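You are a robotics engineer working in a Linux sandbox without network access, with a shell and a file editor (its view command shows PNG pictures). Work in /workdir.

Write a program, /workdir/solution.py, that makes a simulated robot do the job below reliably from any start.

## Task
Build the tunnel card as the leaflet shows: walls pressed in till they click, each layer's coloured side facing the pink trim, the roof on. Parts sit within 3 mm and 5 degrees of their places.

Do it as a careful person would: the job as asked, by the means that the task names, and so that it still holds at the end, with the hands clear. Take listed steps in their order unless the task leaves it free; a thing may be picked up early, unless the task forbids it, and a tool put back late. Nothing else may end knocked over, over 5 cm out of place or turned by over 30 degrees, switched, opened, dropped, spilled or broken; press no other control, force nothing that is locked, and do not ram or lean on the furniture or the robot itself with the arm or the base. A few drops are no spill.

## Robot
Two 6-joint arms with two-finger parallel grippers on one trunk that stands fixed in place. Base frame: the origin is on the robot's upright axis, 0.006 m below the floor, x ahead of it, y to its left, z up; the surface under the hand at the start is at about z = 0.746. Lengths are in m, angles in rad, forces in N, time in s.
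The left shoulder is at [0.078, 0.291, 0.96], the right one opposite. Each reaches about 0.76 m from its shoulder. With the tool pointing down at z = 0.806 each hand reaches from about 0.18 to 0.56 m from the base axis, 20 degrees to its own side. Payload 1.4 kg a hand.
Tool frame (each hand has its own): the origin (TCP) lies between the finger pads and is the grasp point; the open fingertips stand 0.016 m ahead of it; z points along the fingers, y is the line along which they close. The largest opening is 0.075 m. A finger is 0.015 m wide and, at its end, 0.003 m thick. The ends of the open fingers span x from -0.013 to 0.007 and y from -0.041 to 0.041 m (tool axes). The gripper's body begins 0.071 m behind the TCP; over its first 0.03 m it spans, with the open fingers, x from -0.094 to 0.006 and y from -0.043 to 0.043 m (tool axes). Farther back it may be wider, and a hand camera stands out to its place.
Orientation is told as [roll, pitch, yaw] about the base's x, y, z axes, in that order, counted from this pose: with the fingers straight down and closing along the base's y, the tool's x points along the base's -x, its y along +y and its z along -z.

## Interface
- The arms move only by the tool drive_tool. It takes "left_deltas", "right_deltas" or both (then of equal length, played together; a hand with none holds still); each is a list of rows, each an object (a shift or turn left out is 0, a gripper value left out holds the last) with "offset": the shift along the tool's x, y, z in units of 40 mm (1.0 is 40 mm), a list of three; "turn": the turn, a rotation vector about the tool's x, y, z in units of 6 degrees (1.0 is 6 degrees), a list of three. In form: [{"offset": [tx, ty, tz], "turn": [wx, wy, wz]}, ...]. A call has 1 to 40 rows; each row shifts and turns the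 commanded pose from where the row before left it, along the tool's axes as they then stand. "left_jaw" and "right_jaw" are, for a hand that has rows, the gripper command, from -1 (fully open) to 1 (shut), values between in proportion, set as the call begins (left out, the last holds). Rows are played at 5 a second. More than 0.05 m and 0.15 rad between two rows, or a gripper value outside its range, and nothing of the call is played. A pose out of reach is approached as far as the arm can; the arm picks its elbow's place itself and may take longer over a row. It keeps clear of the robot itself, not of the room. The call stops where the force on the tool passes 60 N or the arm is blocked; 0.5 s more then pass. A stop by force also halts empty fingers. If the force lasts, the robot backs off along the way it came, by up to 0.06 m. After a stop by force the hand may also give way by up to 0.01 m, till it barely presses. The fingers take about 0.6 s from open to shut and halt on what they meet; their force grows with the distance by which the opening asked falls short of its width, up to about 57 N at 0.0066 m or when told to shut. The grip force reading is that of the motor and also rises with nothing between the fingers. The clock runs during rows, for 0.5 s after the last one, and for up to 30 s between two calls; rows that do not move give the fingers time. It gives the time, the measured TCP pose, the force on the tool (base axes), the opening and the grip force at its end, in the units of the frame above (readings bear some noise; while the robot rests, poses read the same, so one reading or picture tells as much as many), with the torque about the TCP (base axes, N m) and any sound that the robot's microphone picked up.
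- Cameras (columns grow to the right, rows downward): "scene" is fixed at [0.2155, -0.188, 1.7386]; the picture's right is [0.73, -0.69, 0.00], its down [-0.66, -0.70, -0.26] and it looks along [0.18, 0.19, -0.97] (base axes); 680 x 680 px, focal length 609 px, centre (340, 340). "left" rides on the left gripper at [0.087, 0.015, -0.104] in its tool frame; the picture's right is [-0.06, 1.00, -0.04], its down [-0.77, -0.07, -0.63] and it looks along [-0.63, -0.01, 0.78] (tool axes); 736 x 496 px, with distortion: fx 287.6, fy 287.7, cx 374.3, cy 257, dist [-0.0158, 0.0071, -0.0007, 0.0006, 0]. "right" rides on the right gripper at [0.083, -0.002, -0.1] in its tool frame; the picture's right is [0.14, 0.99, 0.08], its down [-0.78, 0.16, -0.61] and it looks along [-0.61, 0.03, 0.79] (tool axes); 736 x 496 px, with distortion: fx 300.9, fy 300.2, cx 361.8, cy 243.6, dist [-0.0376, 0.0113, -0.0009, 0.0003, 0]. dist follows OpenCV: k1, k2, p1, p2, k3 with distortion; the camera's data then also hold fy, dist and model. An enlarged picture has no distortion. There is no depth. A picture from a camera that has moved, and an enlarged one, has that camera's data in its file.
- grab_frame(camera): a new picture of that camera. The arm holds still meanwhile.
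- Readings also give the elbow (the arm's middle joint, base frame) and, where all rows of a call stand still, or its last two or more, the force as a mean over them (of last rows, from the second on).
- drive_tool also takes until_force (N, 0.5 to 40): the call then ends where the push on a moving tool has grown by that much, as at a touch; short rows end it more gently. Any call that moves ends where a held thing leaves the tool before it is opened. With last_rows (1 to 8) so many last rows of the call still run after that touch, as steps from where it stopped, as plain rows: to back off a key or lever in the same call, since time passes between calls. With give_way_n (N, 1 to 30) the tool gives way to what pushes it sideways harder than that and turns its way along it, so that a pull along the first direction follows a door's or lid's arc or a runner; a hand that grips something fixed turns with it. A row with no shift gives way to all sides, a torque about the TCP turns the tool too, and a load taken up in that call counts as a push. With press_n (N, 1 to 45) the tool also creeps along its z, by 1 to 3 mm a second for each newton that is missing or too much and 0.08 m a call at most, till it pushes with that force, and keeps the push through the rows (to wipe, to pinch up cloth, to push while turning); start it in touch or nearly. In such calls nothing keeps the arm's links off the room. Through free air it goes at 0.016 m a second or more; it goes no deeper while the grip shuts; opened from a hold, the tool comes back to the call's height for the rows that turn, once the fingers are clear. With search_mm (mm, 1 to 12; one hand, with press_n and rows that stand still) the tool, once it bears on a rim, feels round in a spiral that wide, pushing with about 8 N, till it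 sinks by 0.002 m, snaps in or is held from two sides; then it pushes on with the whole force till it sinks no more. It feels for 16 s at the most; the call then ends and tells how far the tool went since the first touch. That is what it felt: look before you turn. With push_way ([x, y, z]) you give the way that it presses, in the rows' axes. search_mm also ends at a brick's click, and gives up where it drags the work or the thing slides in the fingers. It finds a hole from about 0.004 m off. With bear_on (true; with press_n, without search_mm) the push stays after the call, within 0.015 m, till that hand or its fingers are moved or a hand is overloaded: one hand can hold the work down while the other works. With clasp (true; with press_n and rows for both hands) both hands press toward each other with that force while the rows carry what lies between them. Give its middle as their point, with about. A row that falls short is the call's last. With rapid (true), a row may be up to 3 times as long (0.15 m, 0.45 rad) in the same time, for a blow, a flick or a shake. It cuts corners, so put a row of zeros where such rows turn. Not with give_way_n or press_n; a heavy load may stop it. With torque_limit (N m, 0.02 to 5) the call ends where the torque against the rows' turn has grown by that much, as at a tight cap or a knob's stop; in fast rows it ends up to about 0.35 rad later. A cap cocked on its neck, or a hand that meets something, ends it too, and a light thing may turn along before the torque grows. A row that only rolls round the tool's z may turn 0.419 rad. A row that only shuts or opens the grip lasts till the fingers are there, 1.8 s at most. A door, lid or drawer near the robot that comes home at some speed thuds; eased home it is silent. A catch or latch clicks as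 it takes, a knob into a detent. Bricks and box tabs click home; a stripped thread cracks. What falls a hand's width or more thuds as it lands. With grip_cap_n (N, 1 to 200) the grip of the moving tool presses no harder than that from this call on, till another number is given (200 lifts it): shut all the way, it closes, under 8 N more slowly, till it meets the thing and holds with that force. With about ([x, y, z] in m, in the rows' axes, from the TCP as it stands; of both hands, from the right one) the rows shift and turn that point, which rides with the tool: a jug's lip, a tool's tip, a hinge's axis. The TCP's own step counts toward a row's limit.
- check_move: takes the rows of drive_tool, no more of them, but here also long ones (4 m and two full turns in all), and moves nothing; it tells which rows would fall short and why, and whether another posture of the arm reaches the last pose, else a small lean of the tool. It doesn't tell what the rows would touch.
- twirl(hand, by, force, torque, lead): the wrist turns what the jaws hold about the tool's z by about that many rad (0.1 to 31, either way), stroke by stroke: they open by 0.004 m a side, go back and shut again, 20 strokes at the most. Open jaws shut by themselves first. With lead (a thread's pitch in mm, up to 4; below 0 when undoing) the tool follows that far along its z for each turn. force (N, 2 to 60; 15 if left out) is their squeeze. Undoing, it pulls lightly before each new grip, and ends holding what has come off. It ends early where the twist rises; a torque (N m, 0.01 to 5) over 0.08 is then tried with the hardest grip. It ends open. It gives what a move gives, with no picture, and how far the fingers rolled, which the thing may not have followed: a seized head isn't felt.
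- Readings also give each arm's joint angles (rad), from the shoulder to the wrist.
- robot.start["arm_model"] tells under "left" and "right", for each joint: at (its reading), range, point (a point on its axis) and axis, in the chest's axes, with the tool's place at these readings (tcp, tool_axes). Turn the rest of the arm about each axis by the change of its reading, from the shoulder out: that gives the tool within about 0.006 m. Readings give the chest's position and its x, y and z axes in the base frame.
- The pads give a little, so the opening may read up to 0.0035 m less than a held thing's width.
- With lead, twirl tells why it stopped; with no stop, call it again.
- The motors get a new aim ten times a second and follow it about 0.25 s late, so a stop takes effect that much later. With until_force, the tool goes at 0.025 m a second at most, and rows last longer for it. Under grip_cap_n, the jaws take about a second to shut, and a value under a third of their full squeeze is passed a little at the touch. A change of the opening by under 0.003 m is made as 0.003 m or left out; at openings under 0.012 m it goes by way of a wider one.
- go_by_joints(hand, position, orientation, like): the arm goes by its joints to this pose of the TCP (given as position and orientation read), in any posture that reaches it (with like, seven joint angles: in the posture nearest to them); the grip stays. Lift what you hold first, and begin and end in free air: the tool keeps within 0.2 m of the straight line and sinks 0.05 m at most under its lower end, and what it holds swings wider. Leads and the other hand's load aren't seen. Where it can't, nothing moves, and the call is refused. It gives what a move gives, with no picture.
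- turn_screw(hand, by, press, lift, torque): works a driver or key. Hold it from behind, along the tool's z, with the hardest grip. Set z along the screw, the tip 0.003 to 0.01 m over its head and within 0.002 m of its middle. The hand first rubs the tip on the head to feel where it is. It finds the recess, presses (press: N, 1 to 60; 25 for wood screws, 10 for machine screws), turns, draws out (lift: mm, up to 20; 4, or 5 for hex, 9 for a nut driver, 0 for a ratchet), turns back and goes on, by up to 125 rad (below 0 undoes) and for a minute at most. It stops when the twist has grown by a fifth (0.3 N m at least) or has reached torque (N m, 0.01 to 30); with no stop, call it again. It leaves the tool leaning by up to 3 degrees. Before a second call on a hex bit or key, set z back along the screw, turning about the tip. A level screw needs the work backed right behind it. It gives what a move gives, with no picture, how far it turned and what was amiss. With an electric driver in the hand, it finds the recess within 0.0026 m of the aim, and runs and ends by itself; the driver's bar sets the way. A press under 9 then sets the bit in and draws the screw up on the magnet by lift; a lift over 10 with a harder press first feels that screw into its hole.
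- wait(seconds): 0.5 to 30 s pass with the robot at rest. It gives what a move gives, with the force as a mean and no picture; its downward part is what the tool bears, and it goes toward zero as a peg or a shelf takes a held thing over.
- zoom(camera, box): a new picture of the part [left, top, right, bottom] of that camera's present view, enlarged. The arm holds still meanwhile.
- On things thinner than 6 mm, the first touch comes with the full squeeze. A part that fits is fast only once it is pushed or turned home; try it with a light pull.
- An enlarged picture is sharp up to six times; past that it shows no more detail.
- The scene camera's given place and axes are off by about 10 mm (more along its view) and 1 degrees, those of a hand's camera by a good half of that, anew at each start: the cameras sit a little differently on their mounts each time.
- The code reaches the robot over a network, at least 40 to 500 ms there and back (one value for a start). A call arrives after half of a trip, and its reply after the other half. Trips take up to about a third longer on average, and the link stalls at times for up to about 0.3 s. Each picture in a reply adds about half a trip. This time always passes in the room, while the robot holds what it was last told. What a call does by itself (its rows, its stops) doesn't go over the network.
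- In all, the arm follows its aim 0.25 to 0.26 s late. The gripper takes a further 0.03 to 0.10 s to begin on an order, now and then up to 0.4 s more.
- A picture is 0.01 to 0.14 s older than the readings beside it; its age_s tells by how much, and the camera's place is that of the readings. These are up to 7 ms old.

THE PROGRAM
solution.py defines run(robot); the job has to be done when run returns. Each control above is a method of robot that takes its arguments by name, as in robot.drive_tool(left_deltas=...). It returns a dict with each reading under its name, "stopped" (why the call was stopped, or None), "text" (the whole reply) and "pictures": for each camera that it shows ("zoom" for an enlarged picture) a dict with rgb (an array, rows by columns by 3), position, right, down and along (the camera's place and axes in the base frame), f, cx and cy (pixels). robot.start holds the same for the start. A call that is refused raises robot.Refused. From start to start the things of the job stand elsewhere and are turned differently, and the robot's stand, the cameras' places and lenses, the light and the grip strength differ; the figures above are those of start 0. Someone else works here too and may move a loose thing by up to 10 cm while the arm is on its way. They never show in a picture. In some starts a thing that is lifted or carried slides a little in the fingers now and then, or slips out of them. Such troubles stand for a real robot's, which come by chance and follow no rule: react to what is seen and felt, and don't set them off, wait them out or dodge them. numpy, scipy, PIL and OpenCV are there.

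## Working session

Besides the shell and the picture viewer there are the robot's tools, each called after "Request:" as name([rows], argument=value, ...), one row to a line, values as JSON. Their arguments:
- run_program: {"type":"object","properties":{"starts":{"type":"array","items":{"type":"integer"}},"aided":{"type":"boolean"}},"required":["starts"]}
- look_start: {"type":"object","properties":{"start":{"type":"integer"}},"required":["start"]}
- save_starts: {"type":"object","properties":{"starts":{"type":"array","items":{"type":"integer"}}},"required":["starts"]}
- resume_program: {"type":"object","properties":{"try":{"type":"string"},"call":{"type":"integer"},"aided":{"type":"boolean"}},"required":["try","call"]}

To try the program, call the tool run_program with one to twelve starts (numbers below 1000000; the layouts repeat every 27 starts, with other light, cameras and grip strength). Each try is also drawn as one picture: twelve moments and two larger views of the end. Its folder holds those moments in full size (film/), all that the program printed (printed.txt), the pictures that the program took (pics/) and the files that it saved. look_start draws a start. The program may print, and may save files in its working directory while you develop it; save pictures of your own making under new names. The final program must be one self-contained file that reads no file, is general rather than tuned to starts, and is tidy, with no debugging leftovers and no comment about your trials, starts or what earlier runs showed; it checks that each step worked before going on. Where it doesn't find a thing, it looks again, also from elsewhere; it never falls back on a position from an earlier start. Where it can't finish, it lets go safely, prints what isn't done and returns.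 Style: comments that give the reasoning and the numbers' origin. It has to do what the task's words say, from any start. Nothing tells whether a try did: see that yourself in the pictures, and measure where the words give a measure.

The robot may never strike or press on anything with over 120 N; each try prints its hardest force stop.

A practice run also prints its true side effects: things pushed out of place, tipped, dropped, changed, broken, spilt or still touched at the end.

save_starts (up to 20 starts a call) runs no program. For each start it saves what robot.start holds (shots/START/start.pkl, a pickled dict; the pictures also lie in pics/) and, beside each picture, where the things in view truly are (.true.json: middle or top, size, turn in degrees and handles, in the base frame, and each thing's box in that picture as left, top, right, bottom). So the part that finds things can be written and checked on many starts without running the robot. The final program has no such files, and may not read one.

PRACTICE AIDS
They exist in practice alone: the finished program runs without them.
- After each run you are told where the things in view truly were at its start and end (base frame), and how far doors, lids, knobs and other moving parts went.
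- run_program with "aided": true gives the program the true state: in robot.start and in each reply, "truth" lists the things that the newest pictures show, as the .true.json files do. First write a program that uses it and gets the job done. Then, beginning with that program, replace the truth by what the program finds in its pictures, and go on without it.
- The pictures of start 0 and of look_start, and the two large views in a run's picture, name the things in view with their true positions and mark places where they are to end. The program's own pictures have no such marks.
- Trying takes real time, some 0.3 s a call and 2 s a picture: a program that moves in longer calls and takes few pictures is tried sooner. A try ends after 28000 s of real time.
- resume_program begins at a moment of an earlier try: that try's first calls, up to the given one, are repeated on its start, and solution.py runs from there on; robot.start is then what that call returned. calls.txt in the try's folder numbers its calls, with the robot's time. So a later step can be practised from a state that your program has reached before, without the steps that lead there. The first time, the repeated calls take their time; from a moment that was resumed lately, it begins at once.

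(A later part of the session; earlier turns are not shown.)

View /workdir/m.png

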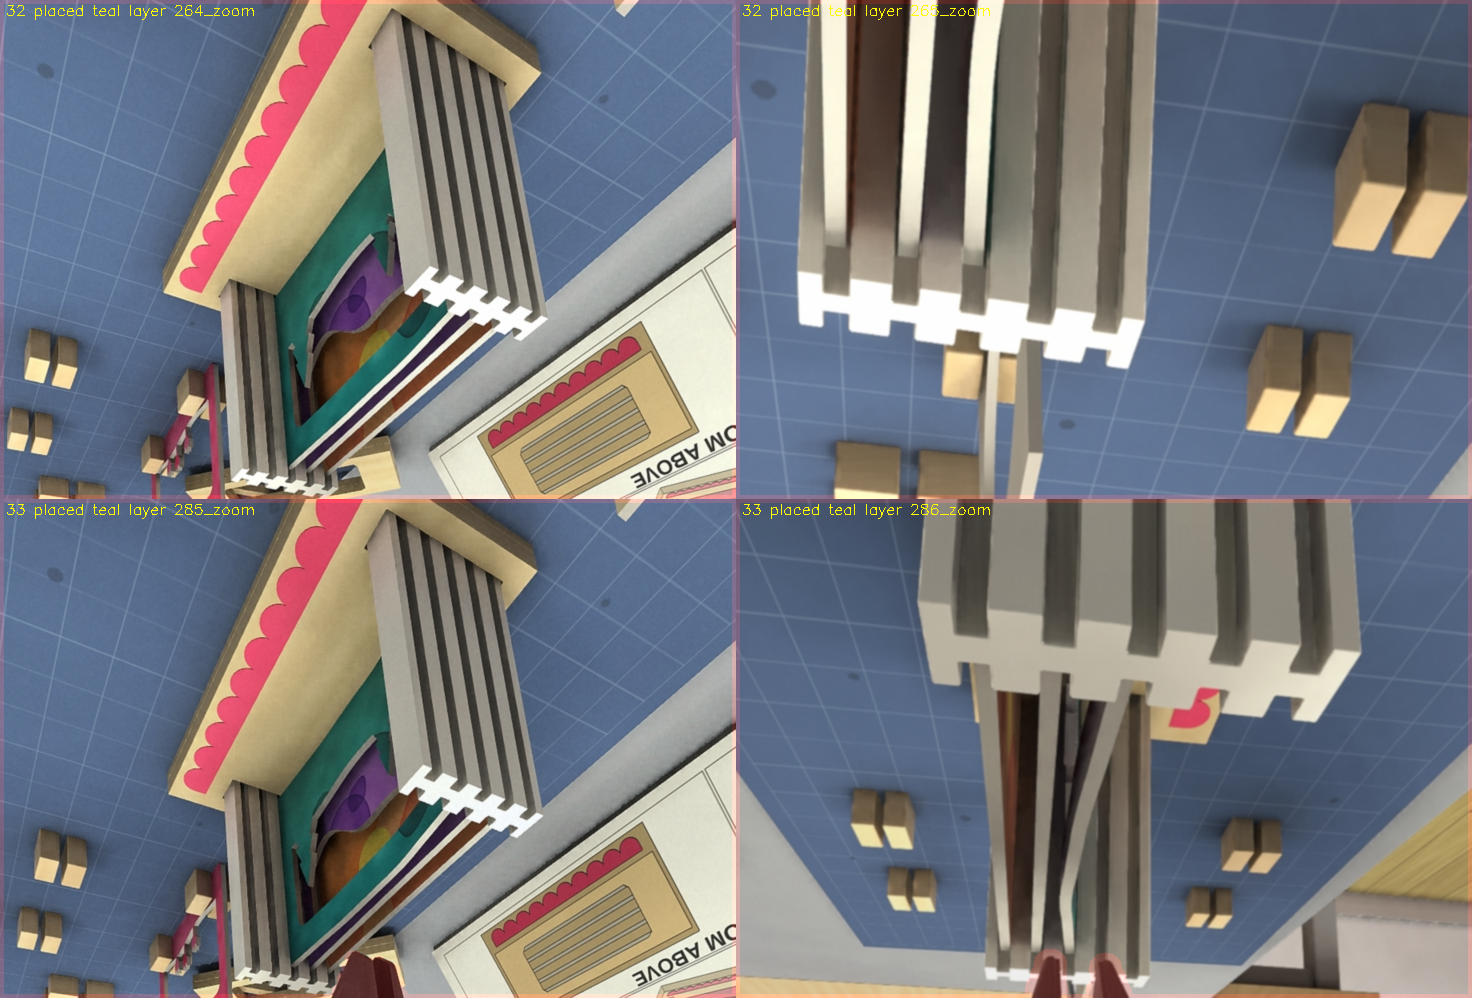

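```bash
cd /workdir && cp -r src src_047 && wc -l src/*.py && cat src/a_base.py src/b_shapes.py src/c_kit.py
```

```text
   70 src/a_base.py
   45 src/b_shapes.py
  131 src/c_kit.py
  323 src/d_vision.py
  207 src/e_arm.py
  237 src/f_cell.py
  183 src/g_find.py
  112 src/h_plan.py
  464 src/i_job.py
 1772 total
from collections import namedtuple
from functools import lru_cache
from itertools import permutations, product

import cv2
import numpy as np
from scipy.linalg import block_diag
from scipy.spatial.distance import cdist
from scipy.spatial.transform import Rotation

DEG = np.pi / 180


# ---------------------------------------------------------------------------------------------
# Poses are 4 x 4 matrices. A "step" is six numbers: a shift and a rotation vector.
# ---------------------------------------------------------------------------------------------

def pose(place=(0, 0, 0), turn=(0, 0, 0)):
    """The pose with this origin, turned by a rotation vector or matrix."""
    T = np.eye(4)
    T[:3, :3] = turn if np.ndim(turn) == 2 else cv2.Rodrigues(np.array(turn, float))[0]
    T[:3, 3] = place
    return T


def inverse(T):
    return pose(-T[:3, :3].T @ T[:3, 3], T[:3, :3].T)


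def stepped(T, step):
    """T after a step that is given in its own axes."""
    return T @ pose(step[:3], step[3:])


def step_between(A, B):
    D = inverse(A) @ B
    return np.r_[D[:3, 3], Rotation.from_matrix(D[:3, :3]).as_rotvec()]


def motion(frame, point):
    """The matrix that turns a small step of a frame into shift and turn of a point riding on it."""
    R = frame[:3, :3]
    return np.block([[R, np.cross(R.T, point - frame[:3, 3]).T], [np.zeros((3, 3)), R]])


def between(A, B, pace):
    """Poses on the straight way from A to B, B included; 4 mrad count as one millimetre."""
    step = step_between(A, B)
    count = int(max(np.linalg.norm(step[:3]), 250 * np.linalg.norm(step[3:])) / pace) + 1
    return [stepped(A, step * (i + 1) / count) for i in range(count)]


def scaled(T, factor):
    return pose(T[:3, 3] * factor, T[:3, :3])


def shifted(T, by):
    return pose(T[:3, 3] + by, T[:3, :3])


def turned(T, by):
    return pose(T[:3, 3], pose(turn=by)[:3, :3] @ T[:3, :3])


def carry(T, points):
    return np.asarray(points) @ T[:3, :3].T + T[:3, 3]


def unit(v):
    return v / np.maximum(np.linalg.norm(v, axis=-1, keepdims=True), 1e-12)


class Shape:
    """A rigid part as its sharp edges (to match with pictures) and boxes (what it hides)."""

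    def __init__(self):
        self.edges, self.boxes = [], []

    def edge(self, a, b, side_a, side_b, line=False):
        """An edge with the normals of the two faces that meet in it; or a printed thin line.
        The last column is, for one of many parallel edges, how far along x the next one lies."""
        self.edges.append(np.r_[a, b, side_a, side_b, line, 0])

    def prism(self, outline, low, high, axis=2, ends=(0, 1), sides=True):
        """Edges of an outline (anticlockwise round material) drawn out along an axis."""
        def lift(p, h):
            return np.roll([p[0], p[1], h], axis + 1)
        outline = np.array(outline, float)
        run = unit(np.roll(outline, -1, 0) - outline)
        out = [lift((d[1], -d[0]), 0) for d in run]
        for i, (p, q) in enumerate(zip(outline, np.roll(outline, -1, 0))):
            for end in ends:
                h = (low, high)[end]
                self.edge(lift(p, h), lift(q, h), out[i], lift((0, 0), 2 * end - 1))
            if sides and out[i] @ out[i - 1] < 0.75:
                self.edge(lift(p, low), lift(p, high), out[i], out[i - 1])

    def box(self, x, y, dx, dy, low, high):
        self.boxes.append([x - dx / 2, y - dy / 2, low, x + dx / 2, y + dy / 2, high])

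    def done(self):
        self.edges, self.boxes = np.array(self.edges), np.array(self.boxes)
        # Points on the edges of the box round it, to keep it clear of things when it is carried.
        self.low, self.high = self.edges[:, :3].min(0), self.edges[:, :3].max(0)
        marks = [np.linspace(a, b, int((b - a) / 8) + 2) for a, b in zip(self.low, self.high)]
        grid = np.stack(np.meshgrid(*marks), -1).reshape(-1, 3)
        self.hull = grid[((grid == self.low) | (grid == self.high)).sum(1) >= 2]
        return self


def oblong(x, y, dx, dy):
    return np.array([[-1, -1], [1, -1], [1, 1], [-1, 1]]) * [dx / 2, dy / 2] + [x, y]


UP = np.array([0.0, 0.0, 1.0])


# ---------------------------------------------------------------------------------------------
# The kit, as measured in close-up pictures. Board axes: the origin is the middle of the blue
# top, x points away from the pink trim, y to the robot's left, z up. Kits differ in size but
# not in proportion, so lengths on the board are in the kit's own millimetres (a grid square
# is 20); how long these are is found from the arms' motion.
# ---------------------------------------------------------------------------------------------

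BASE_TOP, SLOT_FLOOR, SLOT_X, SLOT_Y = 12, 4, 10, 63      # slots of 51 x 13 for walls of 50 x 12
WALL_HEIGHT, GROOVE_PITCH = 105, 9.8                      # grooves 3.9 wide for layers 3 thick
LAYER_WIDTH, LAYER_HEIGHT = 121, 90
ROOF_POCKET = 6                                           # how far the roof sinks over the walls
# The leaflet's order, from the rearmost groove forward: name, window and the colour of the band
# along the top of the front (red, green, blue).
LAYERS = [("orange", None, (183, 115, 93)), ("purple", "frame", (90, 66, 136)),
          ("teal", "frame", (32, 94, 99)), ("pink", "frame", (154, 62, 101)),
          ("cream", "oval", (152, 147, 143))]
LAYER_STANDS = [(-85, 190), (0, 190), (90, 190), (-80, -190), (5, -190)]
WALL_STANDS = [(20, 315), (-40, -315)]
ROOF_STAND = (95, -220, 8)
TABLE = -8


def board_shape():
    """The board with its grid and the stands for the parts."""
    s = Shape()
    s.prism(oblong(0, 0, 299.4, 719.6), TABLE, 0, ends=(1,), sides=False)
    for x in range(-140, 141, 20):
        s.edge((x, -350, 0), (x, 350, 0), UP, UP, line=True)
    for y in range(-350, 351, 20):
        s.edge((-140, y, 0), (140, y, 0), UP, UP, line=True)
    blocks = [(*c, 10, 20) for stand in LAYER_STANDS for c in oblong(*stand, 14, 76)]
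    blocks += [(*c, 20, 10) for stand in WALL_STANDS for c in oblong(*stand, 27, 23)]
    for block in blocks:
        s.prism(oblong(*block), 0, 17.6, ends=(1,))
        s.box(*block, 0, 18)
    for y in (-40, 40):
        s.box(ROOF_STAND[0], ROOF_STAND[1] + y, 60, 8, 0, 8)
    return s.done()


def base_shape():
    """A plate with two slots; as it is laid out, its axes are those of the board."""
    s = Shape()
    s.prism(oblong(2, 0, 84, 156), 0, BASE_TOP)
    s.edge((-23.7, -70, BASE_TOP), (-23.7, 70, BASE_TOP), UP, UP)      # the trim's straight side
    s.box(2, 0, 84, 156, 0, SLOT_FLOOR)
    for piece in ((2, 0, 84, 113), (2, 73.75, 84, 8.5), (2, -73.75, 84, 8.5),
                  (-27.75, 0, 24.5, 156), (39.75, 0, 8.5, 156)):
        s.box(*piece, 0, BASE_TOP)
    for y in (-SLOT_Y, SLOT_Y):
        for top in (SLOT_FLOOR, BASE_TOP):
            s.prism(oblong(SLOT_X, y, 51, 13)[::-1], 0, top, ends=(1,), sides=False)
    return s.done()


def wall_shape():
    """Five grooves in either face; the origin is in the middle of its foot."""
    s = Shape()
    face = [(-25, -6)]
    for x in np.arange(-2, 3) * GROOVE_PITCH:
        face += [(x - 1.93, -6), (x - 1.93, -2), (x + 1.93, -2), (x + 1.93, -6)]
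    face = np.array(face + [(25, -6)])
    s.prism(np.r_[face, -face], 0, WALL_HEIGHT)
    for edge in s.edges:
        edge[13] = 3.9 * (edge[2] != edge[5] and abs(edge[0]) < 24)
    s.box(0, 0, 50, 4, 0, WALL_HEIGHT)
    for a, b in zip(face[0::4, 0], face[1::4, 0]):
        s.box((a + b) / 2, 0, b - a, 12, 0, WALL_HEIGHT)
    return s.done()


def layer_shape(window):
    """The coloured side faces -x; the origin is in the middle of its foot."""
    s = Shape()
    y, z = LAYER_WIDTH / 2, LAYER_HEIGHT
    s.prism([(2.5 - y, 0), (y - 2.5, 0), (y, 2.5), (y, z), (-y, z), (-y, 2.5)], -1.47, 1.47, axis=0)
    s.box(0, 0, 2.94, LAYER_WIDTH, 0, z)
    if window == "oval":
        t = -np.arange(32) * np.pi / 16
        s.prism(np.c_[47 * np.cos(t), 46 + 32 * np.sin(t)], -1.47, 1.47, axis=0)
    if window == "frame":
        for x in (-1.47, 1.47):
            for a, b in (((-44, 77), (44, 77)), ((-50.5, 50), (-50.5, 70)), ((50.5, 50), (50.5, 70))):
                s.edge((x, *a), (x, *b), (x, 0, 0), (x, 0, 0))
    return s.done()


def corner_shape(side):
    """The left (1) or right (-1) corner of a layer's foot, with the origin at its tip."""
    s = Shape()
    outline = np.array([(-30, 0), (-2.5, 0), (0, 2.5), (0, 28), (-30, 28)]) * [side, 1]
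    s.prism(outline[::side], -1.47, 1.47, axis=0, sides=False)
    s.edges = [edge for edge in s.edges if edge[7] * side > 0.5 or edge[8] < -0.5]
    s.box(0, -15 * side, 2.94, 30, 0, 28)
    return s.done()


def top_shape():
    """The middle of a layer's top edge, which is where the origin is."""
    s = Shape()
    for side in (-1, 1):
        s.edge((1.47 * side, -16, 0), (1.47 * side, 16, 0), UP, (side, 0, 0))
    s.box(0, 0, 2.94, 32, -12, 0)
    return s.done()


def roof_shape():
    """A frame round a window; the origin is in the middle of its underside."""
    s = Shape()
    s.prism(oblong(0, 0, 59, 150), 0, 12)
    window = np.array([(20.8, 47), (20.8, -47), (17.8, -50), (-17.8, -50)])
    s.prism(np.r_[window, -window], 0, 12, sides=False)
    for side in (-1, 1):
        s.box(side * 25.15, 0, 8.7, 150, 0, 12)
        s.box(0, side * 62.5, 59, 25, 0, 12)
    return s.done()


def finger_shape(opening):
    """The fingers' outline as their own camera sees it (tool axes, true millimetres)."""
    s = Shape()
    outline = np.array([(5.8, 22.8, -47.8), (5.6, 21.5, -44), (5.7, 8.6, -13.5), (5.5, 7.5, -10.3),
                        (5.5, 2.9, 15.5), (6, 1.8, 16.2), (4.7, 0, 16.5), (-5.2, 0, 16.5),
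                        (-16.2, 0, 4.7), (-26.1, 0.6, -6.3), (-50, 2.1, -33)])
    for side in (-1, 1):
        line = (outline + [0, opening / 2, 0]) * [1, side, 1]
        for a, b in zip(line, line[1:]):
            s.edge(a, b, (1, 0, 0), (1, 0, 0))
    return s.done()
```

```bash
cd /workdir && cat src/d_vision.py src/e_arm.py
```

```text
# ---------------------------------------------------------------------------------------------
# Seeing. The parts' edges are laid over the pictures and the poses of parts and cameras are
# adjusted till they agree. The board is the reference, so no reading of the arms enters.
# ---------------------------------------------------------------------------------------------

WIDE, NARROW = (9, 6, 4, 2.5, 1.5), (4, 2.5, 1.5)       # how far (px) edges are sought, in turn


def best(results):
    return max(results, key=lambda result: result[0])


class Body:
    """Something with a pose on the board, and with what is expected of that pose."""

    def __init__(self, T, shape=None, name=""):
        self.shape, self.name = shape, name
        self.expect(T, 5, 3)

    def expect(self, T, mm, degrees, pivot=np.eye(4)):
        """Start from T, which may be off by so much along and about the body's own axes, or
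        those of a pivot on it. The slack's columns are these six steps."""
        self.T = self.expected = T
        sizes = np.r_[np.broadcast_to(mm, 3), np.broadcast_to(degrees, 3) * DEG]
        self.slack = motion(pivot, np.zeros(3)) * sizes


class View(Body):
    """A picture, freed of its distortion, and its camera's pose (x right, y down, z ahead)."""

    def __init__(self, T, data):
        super().__init__(T)
        rgb, self.f = data["rgb"], np.array([data["f"], data.get("fy", data["f"])])
        self.centre = np.array([data["cx"], data["cy"]]) - 0.5      # counted from pixel middles
        self.size = np.array(rgb.shape[1::-1])
        self.usable = np.zeros(rgb.shape[:2], np.uint8)
        self.usable[4:-4, 4:-4] = 1
        if data.get("dist") is not None:
            K = np.diag([*self.f, 1.0])
            K[:2, 2] = self.centre
            u, v = cv2.initUndistortRectifyMap(K, np.array(data["dist"], float), None, K,
                                               tuple(self.size), cv2.CV_32F)
            rgb = cv2.remap(rgb, u, v, cv2.INTER_CUBIC, borderMode=cv2.BORDER_REPLICATE)
            self.usable &= cv2.remap(self.usable, u, v, cv2.INTER_NEAREST)
        self.rgb = cv2.GaussianBlur(rgb.astype(np.float32), (0, 0), 0.6)
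        self.edge_maps, self.sure = {}, False       # sure: the board has been made out in it
        self.src = data.get("src")  # DEV

    def project(self, p):
        return p[..., :2] / np.maximum(p[..., 2:], 5) * self.f + self.centre

    def pixel(self, uv):
        """Row and column; what lies outside falls on the rim, which is never usable."""
        uv = np.clip(uv + 0.5, 0, self.size - 1).astype(np.intp)
        return uv[..., 1], uv[..., 0]

    def cover(self, centres, radii):
        """Leave out where these balls are seen: the robot is in the way there."""
        centres = carry(inverse(self.T), centres)
        ahead = centres[:, 2] > radii + 15
        centres, radii = centres[ahead], radii[ahead]
        sizes = self.f[0] * (radii + 2) * np.linalg.norm(centres, axis=1) / centres[:, 2] ** 2
        for (u, v), size in zip(self.project(centres), sizes):
            cv2.circle(self.usable, (int(u), int(v)), int(size), 0, -1)

    def edge_map(self, blur):
        """For eight directions, how near each pixel is to a clear edge across that direction."""
        if blur not in self.edge_maps:
            smooth = cv2.GaussianBlur(self.rgb, (0, 0), 0.8)
            gx, gy = (cv2.Sobel(smooth, cv2.CV_32F, *d, scale=1 / 8) for d in ((1, 0), (0, 1)))
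            a, b = (gx * gx - gy * gy).sum(2), (2 * gx * gy).sum(2)
            power = np.hypot(a, b)
            layers = []
            for angle in np.arange(8) * np.pi / 4:
                along = np.maximum((a * np.cos(angle) + b * np.sin(angle)) / (power + 60), 0)
                near = cv2.dilate(np.float32(along ** 2 * self.usable), np.ones((blur | 1,) * 2))
                layers.append(cv2.GaussianBlur(near, (0, 0), blur / 2))
            layers = np.stack(layers, 2)
            self.edge_maps[blur] = (layers - 0.5 * layers.mean(2, keepdims=True)) \
                * self.usable[..., None]
        return self.edge_maps[blur]


def hidden(points, eye, bodies):
    """Which points (board axes) have one of the bodies between them and the eye."""
    ray = unit(eye - points)
    result = np.zeros(len(points), bool)
    for body in bodies:
        p = carry(inverse(body.T), points)[:, None]
        d = 1 / (ray @ body.T[:3, :3] + 1e-9)[:, None]
        a = (body.shape.boxes[:, :3] + 0.05 - p) * d
        b = (body.shape.boxes[:, 3:] - 0.05 - p) * d
        enter, leave = np.minimum(a, b).max(2), np.maximum(a, b).min(2)
        short = enter < np.linalg.norm(eye - points, axis=1)[:, None]
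        result |= ((enter < leave) & (leave > 0) & short).any(1)
    return result


def edge_points(body, view, bodies, gap=7):
    """Points every few pixels on the body's visible edges: place in the body's axes, the
    edge's normal in the picture, and the edge's number."""
    e = body.shape.edges
    M = inverse(view.T) @ body.T
    eye = inverse(M)[:3, 3]
    run = e[:, 3:6] - e[:, :3]
    length = np.linalg.norm(run, axis=1)
    # Points are laid densely in space and then thinned to even gaps in the picture.
    count = np.ceil(length / np.clip(length / 40, 0.6, 2.5)).astype(int)
    which = np.repeat(np.arange(len(e)), count)
    first = np.cumsum(count) - count
    dp = (run / count[:, None])[which]
    p = e[which, :3] + dp * (np.arange(len(which)) - first[which] + 0.5)[:, None]
    pc = carry(M, p)
    uv = view.project(pc)
    duv = view.project(carry(M, p + dp / 2)) - view.project(carry(M, p - dp / 2))
    pixels = np.minimum(np.linalg.norm(duv, axis=1), 50)
    gone = np.cumsum(pixels)
    gone -= (gone - pixels)[first][which]
    left = gone[first + count - 1][which] - gone
    gaps = gap * (1 + 1.5 * e[which, 12:].any(1))
    keep = np.floor((gone - left) / 2 / gaps) > np.floor(((gone - left) / 2 - pixels) / gaps)
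    keep &= (np.minimum(gone - pixels / 2, left + pixels / 2) > 1.5) & (pc[:, 2] > 20)
    keep &= view.usable[view.pixel(uv)] > 0
    p, uv, normal, which = p[keep], uv[keep], unit(duv[keep, ::-1] * [1, -1]), which[keep]
    sight = unit(eye - p)
    keep = np.maximum((sight * e[which, 6:9]).sum(1), (sight * e[which, 9:12]).sum(1)) > 0.03
    apart = view.project(carry(M, p + e[which, 13:] * [1, 0, 0])) - uv
    keep &= (e[which, 13] == 0) | (np.abs((apart * normal).sum(1)) > 2)
    keep[keep] = ~hidden(carry(body.T, p[keep]), view.T[:3, 3], bodies)
    return p[keep], normal[keep], which[keep]


def find_edges(view, uv, normal, line, reach):
    """How far along its normal the picture's edge lies from each point, and how clear it is."""
    s = np.arange(-reach - 4, reach + 4.1, 0.5)
    along = normal[:, ::-1] * [-1, 1]
    profile = 0
    for side in (-1.3, 0, 1.3):
        at = uv + along * side * (1 + line[:, None])
        at = np.float32(at[:, None] + normal[:, None] * s[:, None])
        profile += cv2.remap(view.rgb, at[..., 0], at[..., 1], cv2.INTER_CUBIC,
                             borderMode=cv2.BORDER_REPLICATE) / 3
    # An edge is a step in colour; a grid line is brighter than both its sides.
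    step = np.linalg.norm(profile[:, 6:-2] - profile[:, 2:-6], axis=2) / 2
    grey = profile.mean(2)
    ridge = 2 * (grey[:, 4:-4] - (grey[:, :-8] + grey[:, 8:]) / 2)
    ridge = np.where(np.abs(grey[:, :-8] - grey[:, 8:]) < 20, ridge, 0)
    strength, s = np.where(line[:, None] > 0, ridge, step), s[5:-5]
    before, here, after = strength[:, :-2], strength[:, 1:-1], strength[:, 2:]
    clear = np.maximum(here, 0) ** 2 / (here ** 2 + 8 ** 2)
    merit = (here >= before) * (here > after) * clear * np.maximum(here, 0) ** 0.3
    peak = np.arange(len(uv)), (merit * np.exp(-(s / reach) ** 2)).argmax(1)
    before, here, after = before[peak], here[peak], after[peak]
    shift = s[peak[1]] + 0.25 * (after - before) / np.maximum(2 * here - before - after, 1e-3)
    return shift, clear[peak] * (merit[peak] > 0)


def slopes(body, view, points):
    """Where these points lie in the picture, and how far (px) a step of the body or of the
    camera moves them across their edges."""
    p, normal, _ = points
    M = inverse(view.T) @ body.T
    pc = carry(M, p)
    g = normal * view.f / pc[:, 2:]
    g = np.c_[g, -(g * pc[:, :2]).sum(1) / pc[:, 2]]
    gb = g @ M[:3, :3]
    return view.project(pc), np.c_[gb, np.cross(p, gb)], -np.c_[g, np.cross(pc, g)]


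def importance(by_body, slack):
    """Weights for edge points, larger for the few that alone fix some direction of the pose."""
    J = by_body @ slack
    leverage = (J @ np.linalg.inv(J.T @ J + 100 * np.eye(6)) * J).sum(1)
    return 0.5 + 0.5 * leverage * len(J) / (leverage.sum() + 1e-9)


def fit(views, bodies, matched, free, reaches=(6, 4, 2.5, 1.5)):
    """Adjust the poses of the free bodies and views till the edges of the matched bodies lie
    on those in the pictures. Gives, for each matched body, the share of its edges found."""
    slot = {b: slice(6 * i, 6 * i + 6) for i, b in enumerate(free)}
    hold = block_diag(*(np.linalg.inv(b.slack @ b.slack.T) for b in free))
    for reach in reaches:
        groups = [(b, v, edge_points(b, v, bodies)) for b in matched for v in views]
        groups = [group for group in groups if len(group[2][0])]
        if not groups:
            return dict.fromkeys([*matched, "all"], 0.0)
        for _ in range(2):
            columns = []
            for body, view, points in groups:
                uv, by_body, by_view = slopes(body, view, points)
                line = body.shape.edges[points[2], 12]
                rows = np.zeros((len(uv), len(hold)))
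                for thing, change in ((body, by_body), (view, by_view)):
                    if thing in slot:
                        rows[:, slot[thing]] = change
                columns.append((rows, by_body, np.where(line, -1, matched.index(body)),
                                *find_edges(view, uv, points[1], line, reach)))
            J, by_body, owner, shift, clear = map(np.concatenate, zip(*columns))
            back = np.concatenate([step_between(b.T, b.expected) for b in free])
            step = np.zeros(len(hold))
            # Far-off matches lose their say. Neighbouring points err alike, so each one is
            # counted as good to a pixel only.
            for width in np.array([1, 0.7, 0.5, 0.4, 0.4]) * reach:
                weight = clear / (1 + ((shift - J @ step) / width) ** 2) ** 2
                step = np.linalg.solve(J.T @ (J * weight[:, None]) + hold,
                                       J.T @ (weight * shift) + hold @ back)
            for body in free:
                body.T = stepped(body.T, step[slot[body]])
    found = (np.abs(shift - J @ step) < 1) & (clear > 0.3)
    shares = {"all": found[owner >= 0].sum() / ((owner >= 0).sum() + 20)}
    for i, body in enumerate(matched):
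        weight = importance(by_body[owner == i], body.slack)
        shares[body] = weight @ found[owner == i] / (weight.sum() + 5)
    return shares


def colours(view):
    """Hue (degrees) and saturation (0 to 1) of each pixel."""
    hsv = cv2.cvtColor(cv2.GaussianBlur(view.rgb, (0, 0), 1) + 4, cv2.COLOR_RGB2HSV)
    return hsv[..., 0], hsv[..., 1]


def place_by_colour(view, bodies, mm, degrees, random):
    """A first rough pose of a camera that may be far off: try many poses of the board, keep
    those that lay its blue top and pink trim best on these colours, and narrow in on them."""
    hue, saturation = colours(view)
    blue = (np.abs(hue - 224) < 24) * np.clip((saturation - 0.17) / 0.1, 0, 1)
    pink = (np.abs((hue + 20) % 360 - 180) > 155) * np.clip((saturation - 0.25) / 0.15, 0, 1)
    maps = np.float32(np.dstack([2 * blue - 1, 2 * pink - 1]) * view.usable[..., None])
    x, y = (g.ravel() for g in np.meshgrid(np.arange(-175, 176, 17.5), np.arange(-385, 386, 17.5)))
    on_board = (np.abs(x) < 150) & (np.abs(y) < 360)
    on_base = (np.abs(x - 2) < 42) & (np.abs(y) < 78)
    tops = np.r_[bodies[0].shape.boxes, bodies[1].shape.boxes]
    tops = np.c_[(tops[:, :2] + tops[:, 3:5]) / 2, tops[:, 5]]
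    trim = [(-31, y, 12) for y in range(-63, 64, 7)]
    points = np.r_[np.c_[x, y, 12 * on_base], tops, trim]
    # The base, the holders and the trim are small but they alone fix the board's long axis.
    weight = np.r_[np.where(on_base, -3, 2 * on_board - 1), [-2] * len(tops), [3] * len(trim)]
    channel = np.r_[[0] * (len(x) + len(tops)), [1] * len(trim)]
    start, mean = inverse(view.T), np.zeros(6)
    spread = np.diag(np.r_[np.broadcast_to(mm, 3), np.broadcast_to(degrees, 3) * DEG] ** 2)
    for blur in (9, 7, 5, 4, 3, 3, 2, 2, 2, 1.5, 1.5, 1.5):
        seen = ~hidden(points, view.T[:3, 3], bodies)
        steps = random.multivariate_normal(mean, spread, 3000 if blur > 6 else 700)
        turns = start[:3, :3] @ Rotation.from_rotvec(steps[:, 3:]).as_matrix()
        p = points[seen] @ turns.transpose(0, 2, 1) + carry(start, steps[:, :3])[:, None]
        value = cv2.GaussianBlur(maps, (0, 0), blur)[(*view.pixel(view.project(p)),
                                                      channel[seen])]
        good = steps[np.argsort(value @ weight[seen])[-40:]]
        spread = 1.5 * np.cov(good.T) + 0.2 * np.outer(good.mean(0) - mean, good.mean(0) - mean)
        mean = good.mean(0)
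        view.T = inverse(stepped(start, mean))


def edge_scores(body, views, bodies, poses, blur, most=140):
    """How well the body's edges, as now visible, would lie on edges at each of these poses."""
    total, count = np.zeros(len(poses)), 20
    for view in views:
        points = edge_points(body, view, bodies, gap=4)
        weight = np.cumsum(importance(slopes(body, view, points)[1], body.slack))
        chosen = np.searchsorted(weight, np.arange(0, len(weight) - 0.5, max(len(weight) / most, 1)))
        p, normal = points[0][chosen], points[1][chosen]
        way = np.rint(np.arctan2(normal[:, 1], normal[:, 0]) / np.pi * 8).astype(int) % 8
        M = np.float32(inverse(view.T) @ poses)
        at = view.project(np.float32(p) @ M[:, :3, :3].transpose(0, 2, 1) + M[:, None, :3, 3])
        total += view.edge_map(blur)[(*view.pixel(at), way)].sum(1)
        count += len(p)
    return total / count


def search(body, views, bodies, random, blurs=(8, 6, 4, 3, 2, 2)):
    """Move the body to where its edges fit best within its slack: for errors too large for fit."""
    mean, spread = np.zeros(6), body.slack @ body.slack.T
    body.T = body.expected
    for blur in blurs:
        steps = random.multivariate_normal(mean, spread, 1500)
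        poses = np.tile(np.eye(4), (len(steps), 1, 1))
        poses[:, :3, :3] = Rotation.from_rotvec(steps[:, 3:]).as_matrix()
        poses[:, :3, 3] = steps[:, :3]
        score = edge_scores(body, views, bodies, body.expected @ poses, blur)
        score -= 0.002 * (np.linalg.solve(body.slack, steps.T) ** 2).sum(0)
        good = steps[np.argsort(score)[-40:]]
        mean, spread = good.mean(0), 1.7 * np.cov(good.T)
        body.T = stepped(body.expected, good[-1])


def locate(body, views, bodies, random, enough=0.8, searches=2):
    """Fit a body where it is expected; if that leaves edges unexplained, search round it too."""
    results = [(fit(views, bodies, [body], [body], NARROW)[body], body.T)]
    for blurs in [(3, 2, 2)] + [(6, 4, 3, 2, 2)] * (searches - 1):
        if best(results)[0] < enough:
            search(body, views, bodies, random, blurs)
            results.append((fit(views, bodies, [body], [body], NARROW)[body], body.T))
    found, body.T = best(results)
    LOG('  locate', body.name, np.array([r[0] for r in results]), SIX(body.T), SIX(inverse(body.expected) @ body.T))  # DEV
    return found


def hunt(body, views, bodies, starts, shifts):
    """Look for a body at each of these poses, moved by each of these shifts."""
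    leads, results = [], []
    for T in starts:
        body.expect(T, 3, 3)
        poses = np.tile(T, (len(shifts), 1, 1))
        poses[:, :3, 3] += shifts
        score = edge_scores(body, views, bodies, poses, 3)
        leads.append((score.max(), poses[score.argmax()]))
    for score, T in sorted(leads, key=lambda lead: -lead[0])[:5]:
        body.expect(T, 3, 3)
        results.append((fit(views, bodies, [body], [body], NARROW)[body], body.T))
        LOG('  hunt', body.name, score, results[-1][0], SIX(body.T))  # DEV
    found, body.T = best(results)
    return found


def all_round(poses, radius, degrees):
    """Starts and shifts for a hunt on level ground round these poses."""
    marks, fine = np.arange(-(radius // 50), radius // 50 + 1) * 50, np.arange(-24, 25, 3.0)
    return ([shifted(turned(T, yaw * DEG * UP), (x, y, 0))
             for T, x, y, yaw in product(poses, marks, marks, range(-degrees, degrees + 1, 6))],
            list(product(fine, fine, [0])))


# ---------------------------------------------------------------------------------------------
# The arms. Their readings are off by degrees, so each picture of the board from a hand is also
# used to learn where that arm truly is for given readings.
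# ---------------------------------------------------------------------------------------------

class Trouble(Exception):
    """A step did not work; the state of things has to be looked at anew."""


# The chain of robot.start["arm_model"], with the upper arm upright, the forearm level and the
# tool pointing down (mm, in the arm's own plane).
SQUARE = np.array([0, 0, 90, 90, 90, 0]) * DEG
PIVOTS = np.array([(60, 0, 919), (80, 0, 960), (80, 0, 1224), (325, 0, 1284), (325, 0, 1210),
                   (325, 0, 1175)], float)
TOOL_DOWN = np.diag([-1.0, 1.0, -1.0])
UPPER_ARM, FOREARM, FOREARM_RISE = 264, np.hypot(245, 60), np.arctan2(60, 245)
# Rough places and masses (kg) of the links, and the sag (rad per N m) that their weight causes.
LINKS = np.array([(80, 0, 1090, 1.4), (210, 0, 1270, 1), (345, 0, 1240, 0.45),
                  (325, 0, 1190, 0.35), (325, 0, 1130, 0.6)])
SAG = np.array([0, 1, 0.7, 8, 13, 0]) / 1000
# How far each motor falls behind its command (rad per N m), as the readings show under load.
GIVE = np.array([3, 2.6, 2.3, 77, 85, 85]) / 1000


@lru_cache(None)
def hand_balls(opening):
    """Balls (x, y, z, radius; tool axes, true mm) that fill out the fingers and the gripper."""
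    balls = []
    for z in (15, 11, 7, 2, -4, -11, -20, -30, -40):
        r = np.interp(z, (-44, -12, 16), (21.5, 8, 2.8)) / 2
        back = np.interp(z, (-45, -35, -20, 16), (-94, -65, -43, -7))
        for x in np.linspace(back + r, 6 - r, int((6 - back) / (2 * r + 2)) + 1):
            balls += [(x, side * (opening / 2 + r), z, r) for side in (-1, 1)]
    wide = max(43, opening / 2 + 24) - 13
    balls += [(x, y, -63, 15) for x in np.linspace(-81, -7, 5) for y in np.linspace(-wide, wide, 5)]
    return np.array(balls + [(-44, 0, z, 31) for z in (-95, -120, -145)] + [(-84, 0, -88, 17)])


class Arm:
    """One arm. Tool poses that go in and out are true poses in board axes."""

    def __init__(self, cell, name):
        self.cell, self.name = cell, name
        self.side = 1 if name == "left" else -1
        self.axes = np.array([(0, 0, -self.side), (0, 1, 0), (0, 1, 0), (0, 1, 0),
                              (self.side, 0, 0), (0, 0, self.side)], float)
        self.limits = np.delete(cell.robot.start["arm_model"][name]["range"], 2, 0)
        self.mount = inverse(self.reading()) @ camera_pose(cell.robot.start["pictures"][name])
        self.command = self.reading()   # the sum of all rows so far; the tool trails it
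        # Learnt errors: of the arm's foot, the joints' zeros, their sag, and the tool.
        self.errors = np.zeros((4, 6))
        self.rest = np.zeros(6)         # what these leave unexplained in the latest picture
        self.held = self.grasp = None   # a part, and how it was meant to be held
        self.grip = None                # its pose in the tool's axes, as last seen

    # ----- geometry

    def chain(self, q):
        """The tool's pose (robot's base frame, mm) and each link's motion for joint angles."""
        T, links = pose((0, 300 * self.side, 0)), []
        for pivot, axis, angle in zip(PIVOTS, self.axes, q - SQUARE):
            R = cv2.Rodrigues(axis * angle)[0]
            T = T @ pose(pivot - R @ pivot, R)
            links.append(T)
        links = np.array(links)
        pivots = np.einsum("nij,nj->ni", links[:, :3, :3], PIVOTS) + links[:, :3, 3]
        axes = np.einsum("nij,nj->ni", links[:, :3, :3], self.axes)
        masses = np.einsum("nij,nj->ni", links[1:, :3, :3], LINKS[:, :3]) + links[1:, :3, 3]
        levers = masses[None] - pivots[:, None]
        turning = levers[..., 0] * axes[:, 1:2] - levers[..., 1] * axes[:, :1]
        loads = np.triu(turning, -1) @ LINKS[:, 3] * 9.81e-3
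        return T @ pose((281, 0, 1043.7), TOOL_DOWN), pivots, axes, loads

    def solve(self, T):
        """Joint angles (elbow up) for a tool pose, and the millimetres of reach to spare."""
        wrist = carry(T, (-44, 0, -166.3)) - (60, 300 * self.side, 960)
        heading = np.arctan2(wrist[1], wrist[0])
        out = np.array([np.cos(heading), np.sin(heading), 0])
        x, y, z = T[:3, :3].T
        lean, pitch = np.arcsin(z[1] * out[0] - z[0] * out[1]), np.arctan2(z @ out, -z[2])
        r, h = wrist @ out - 20 - 74 * np.sin(pitch), wrist[2] + 74 * np.cos(pitch)
        bend = (r * r + h * h - UPPER_ARM ** 2 - FOREARM ** 2) / (2 * UPPER_ARM * FOREARM)
        bend = np.arccos(np.clip(bend, -1, 1))
        lift = np.arctan2(r, h) - np.arctan2(FOREARM * np.sin(bend),
                                             UPPER_ARM + FOREARM * np.cos(bend))
        inward = -out * np.cos(pitch) - UP * np.sin(pitch)
        q = [-self.side * heading, lift, bend + FOREARM_RISE,
             np.pi - pitch - lift - bend - FOREARM_RISE, np.pi / 2 + self.side * lean,
             self.side * np.arctan2(y @ inward, x @ inward)]
        return np.array(q), UPPER_ARM + FOREARM - np.hypot(r, h)

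    def reading(self):
        state = self.cell.state
        R = Rotation.from_euler("xyz", state[self.name + "_orientation"]).as_matrix()
        return pose(np.array(state[self.name + "_position"]) * 1000, R @ TOOL_DOWN)

    def opening(self):
        return self.cell.state[self.name + "_opening"] * 1000

    def sighted(self):
        return any(arm is self for arm, _, _ in self.cell.sightings)

    def foot(self):
        """The robot's base frame as this arm has it, in board axes and true millimetres."""
        shoulder = pose((60, 300 * self.side, 960))
        return stepped(self.cell.stand @ shoulder, self.errors[0]) @ inverse(shoulder)

    def joint_errors(self, q):
        return self.errors[1] + (SAG + self.errors[2]) * self.chain(q)[3]

    def tool(self):
        """Where the tool is now."""
        q = self.solve(self.reading())[0]
        T = self.foot() @ self.chain(q + self.joint_errors(q))[0]
        return scaled(stepped(T, self.errors[3] + self.rest), 1 / self.cell.scale)

    def joints_for(self, T):
        """The joint readings at which the tool is at T, and how freely the arm gets there: the
        reach to spare in mm, where a joint 0.01 rad from its limit counts as 1.5 mm."""
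        T = scaled(T, self.cell.scale) @ inverse(stepped(np.eye(4), self.errors[3] + self.rest))
        q, spare = self.solve(inverse(self.foot()) @ T)
        q = q - self.joint_errors(q - self.errors[1])
        return q, min(spare, 150 * np.r_[q - self.limits[:, 0], self.limits[:, 1] - q].min())

    def camera(self, T=None):
        return (self.tool() if T is None else T) @ scaled(self.mount, 1 / self.cell.scale)

    def hand(self, T, opening):
        """Centres and radii of balls that fill out the hand and its camera with the tool at T."""
        housing = carry(self.mount, (0, 0, -13))
        stalk = np.linspace((-15, 0, housing[2]), housing, 7)
        hand = np.r_[hand_balls(round(opening)), np.c_[stalk, [7] * 6 + [19]]] / self.cell.scale
        return carry(T, hand[:, :3]), hand[:, 3]

    def balls(self, T=None, opening=None):
        """The same for the whole arm; as it stands now, unless told otherwise."""
        T = self.tool() if T is None else T
        centres, radii = self.hand(T, self.opening() if opening is None else opening)
        pivots = self.chain(self.joints_for(T)[0])[1]
        limbs = np.r_[np.linspace(*pivots[1:3], 6), np.linspace(*pivots[2:4], 7), pivots[4:5]]
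        return (np.r_[centres, carry(self.foot(), limbs) / self.cell.scale],
                np.r_[radii, [45] * 13, 60])

    # ----- moving

    def drive(self, steps, opening=None):
        call = {self.name + "_deltas": [{"offset": (step[:3] / 40).tolist(),
                                         "turn": (step[3:] / (6 * DEG)).tolist()} for step in steps]}
        if opening is not None:
            call[self.name + "_jaw"] = float(np.clip(1 - opening / 37.5, -1, 1))
        stopped = self.cell.note(self.cell.robot.drive_tool(**call))["stopped"]
        if stopped:
            self.command = self.reading()
            raise Trouble(f"the {self.name} arm was {stopped}")
        for step in steps:
            self.command = stepped(self.command, step)

    def set_jaws(self, opening):
        self.drive(np.zeros((4, 6)), opening)

    def follow(self, aims, start, opening=None):
        """Drive through these poses, given as readings, counting the rows from the start pose."""
        aims = [start] + [T for A, B in zip([start] + aims, aims) for T in between(A, B, 36)]
        steps = [step_between(A, B) for A, B in zip(aims, aims[1:])]
        for first in range(0, len(steps), 39):
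            self.drive(steps[first:first + 39] + [np.zeros(6)], opening)

    def move(self, *poses, pace=30, nudge=False, opening=None):
        """Drive the tool through these poses, at so many mm a row; it ends about 2 mm off.
        A nudge adds the way from here to there to the command, and so keeps earlier corrections."""
        aims = [self.chain(self.joints_for(T)[0])[0]
                for A, B in zip((self.tool(), *poses), poses) for T in between(A, B, pace)]
        self.follow(aims, self.reading() if nudge else self.command, opening)

    def bear_down(self, T, point, forces):
        """With the tool stopped at T, push straight down through a point with each of these
        forces in turn. The wrist is thirty times as soft as the shoulder, so a command straight
        down would push sideways too; each joint is sent as far ahead as it will give.
        Tells how far from T the tool has got."""
        q = self.joints_for(T)[0]
        pivots, axes = self.chain(q + self.joint_errors(q))[1:3]
        levers = np.cross(axes, pivots - carry(inverse(self.foot()), point * self.cell.scale))
        loads = np.outer(forces, levers[:, 2] / 1000)
        self.follow([self.chain(q + (GIVE + SAG) * load)[0] for load in loads], self.command)
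        return np.linalg.norm((self.reading() - self.chain(q + SAG * loads[-1])[0])[:3, 3])

    def settle(self, T, within=1.3):
        """The soft joints stop short or go too far, so what is left is driven again."""
        for _ in range(4):
            step = step_between(self.tool(), T)
            if np.linalg.norm(step * [1, 1, 1, 60, 60, 60]) < within:
                return
            self.move(stepped(self.tool(), 0.8 * step), nudge=True)


def camera_pose(data):
    R = Rotation.from_matrix(np.c_[data["right"], data["down"], data["along"]]).as_matrix()
    return pose(np.array(data["position"]) * 1000, R)


def pointing(tilt, towards, flip=False):
    """Tool axes with the fingers tilted from straight down towards a compass direction (degrees
    from x). The camera trails below the fingers, or with flip it rides above them."""
    R = Rotation.from_euler("ZY", (towards, -tilt), degrees=True).as_matrix() @ TOOL_DOWN
    return R * [-1, -1, 1] if flip else R
```

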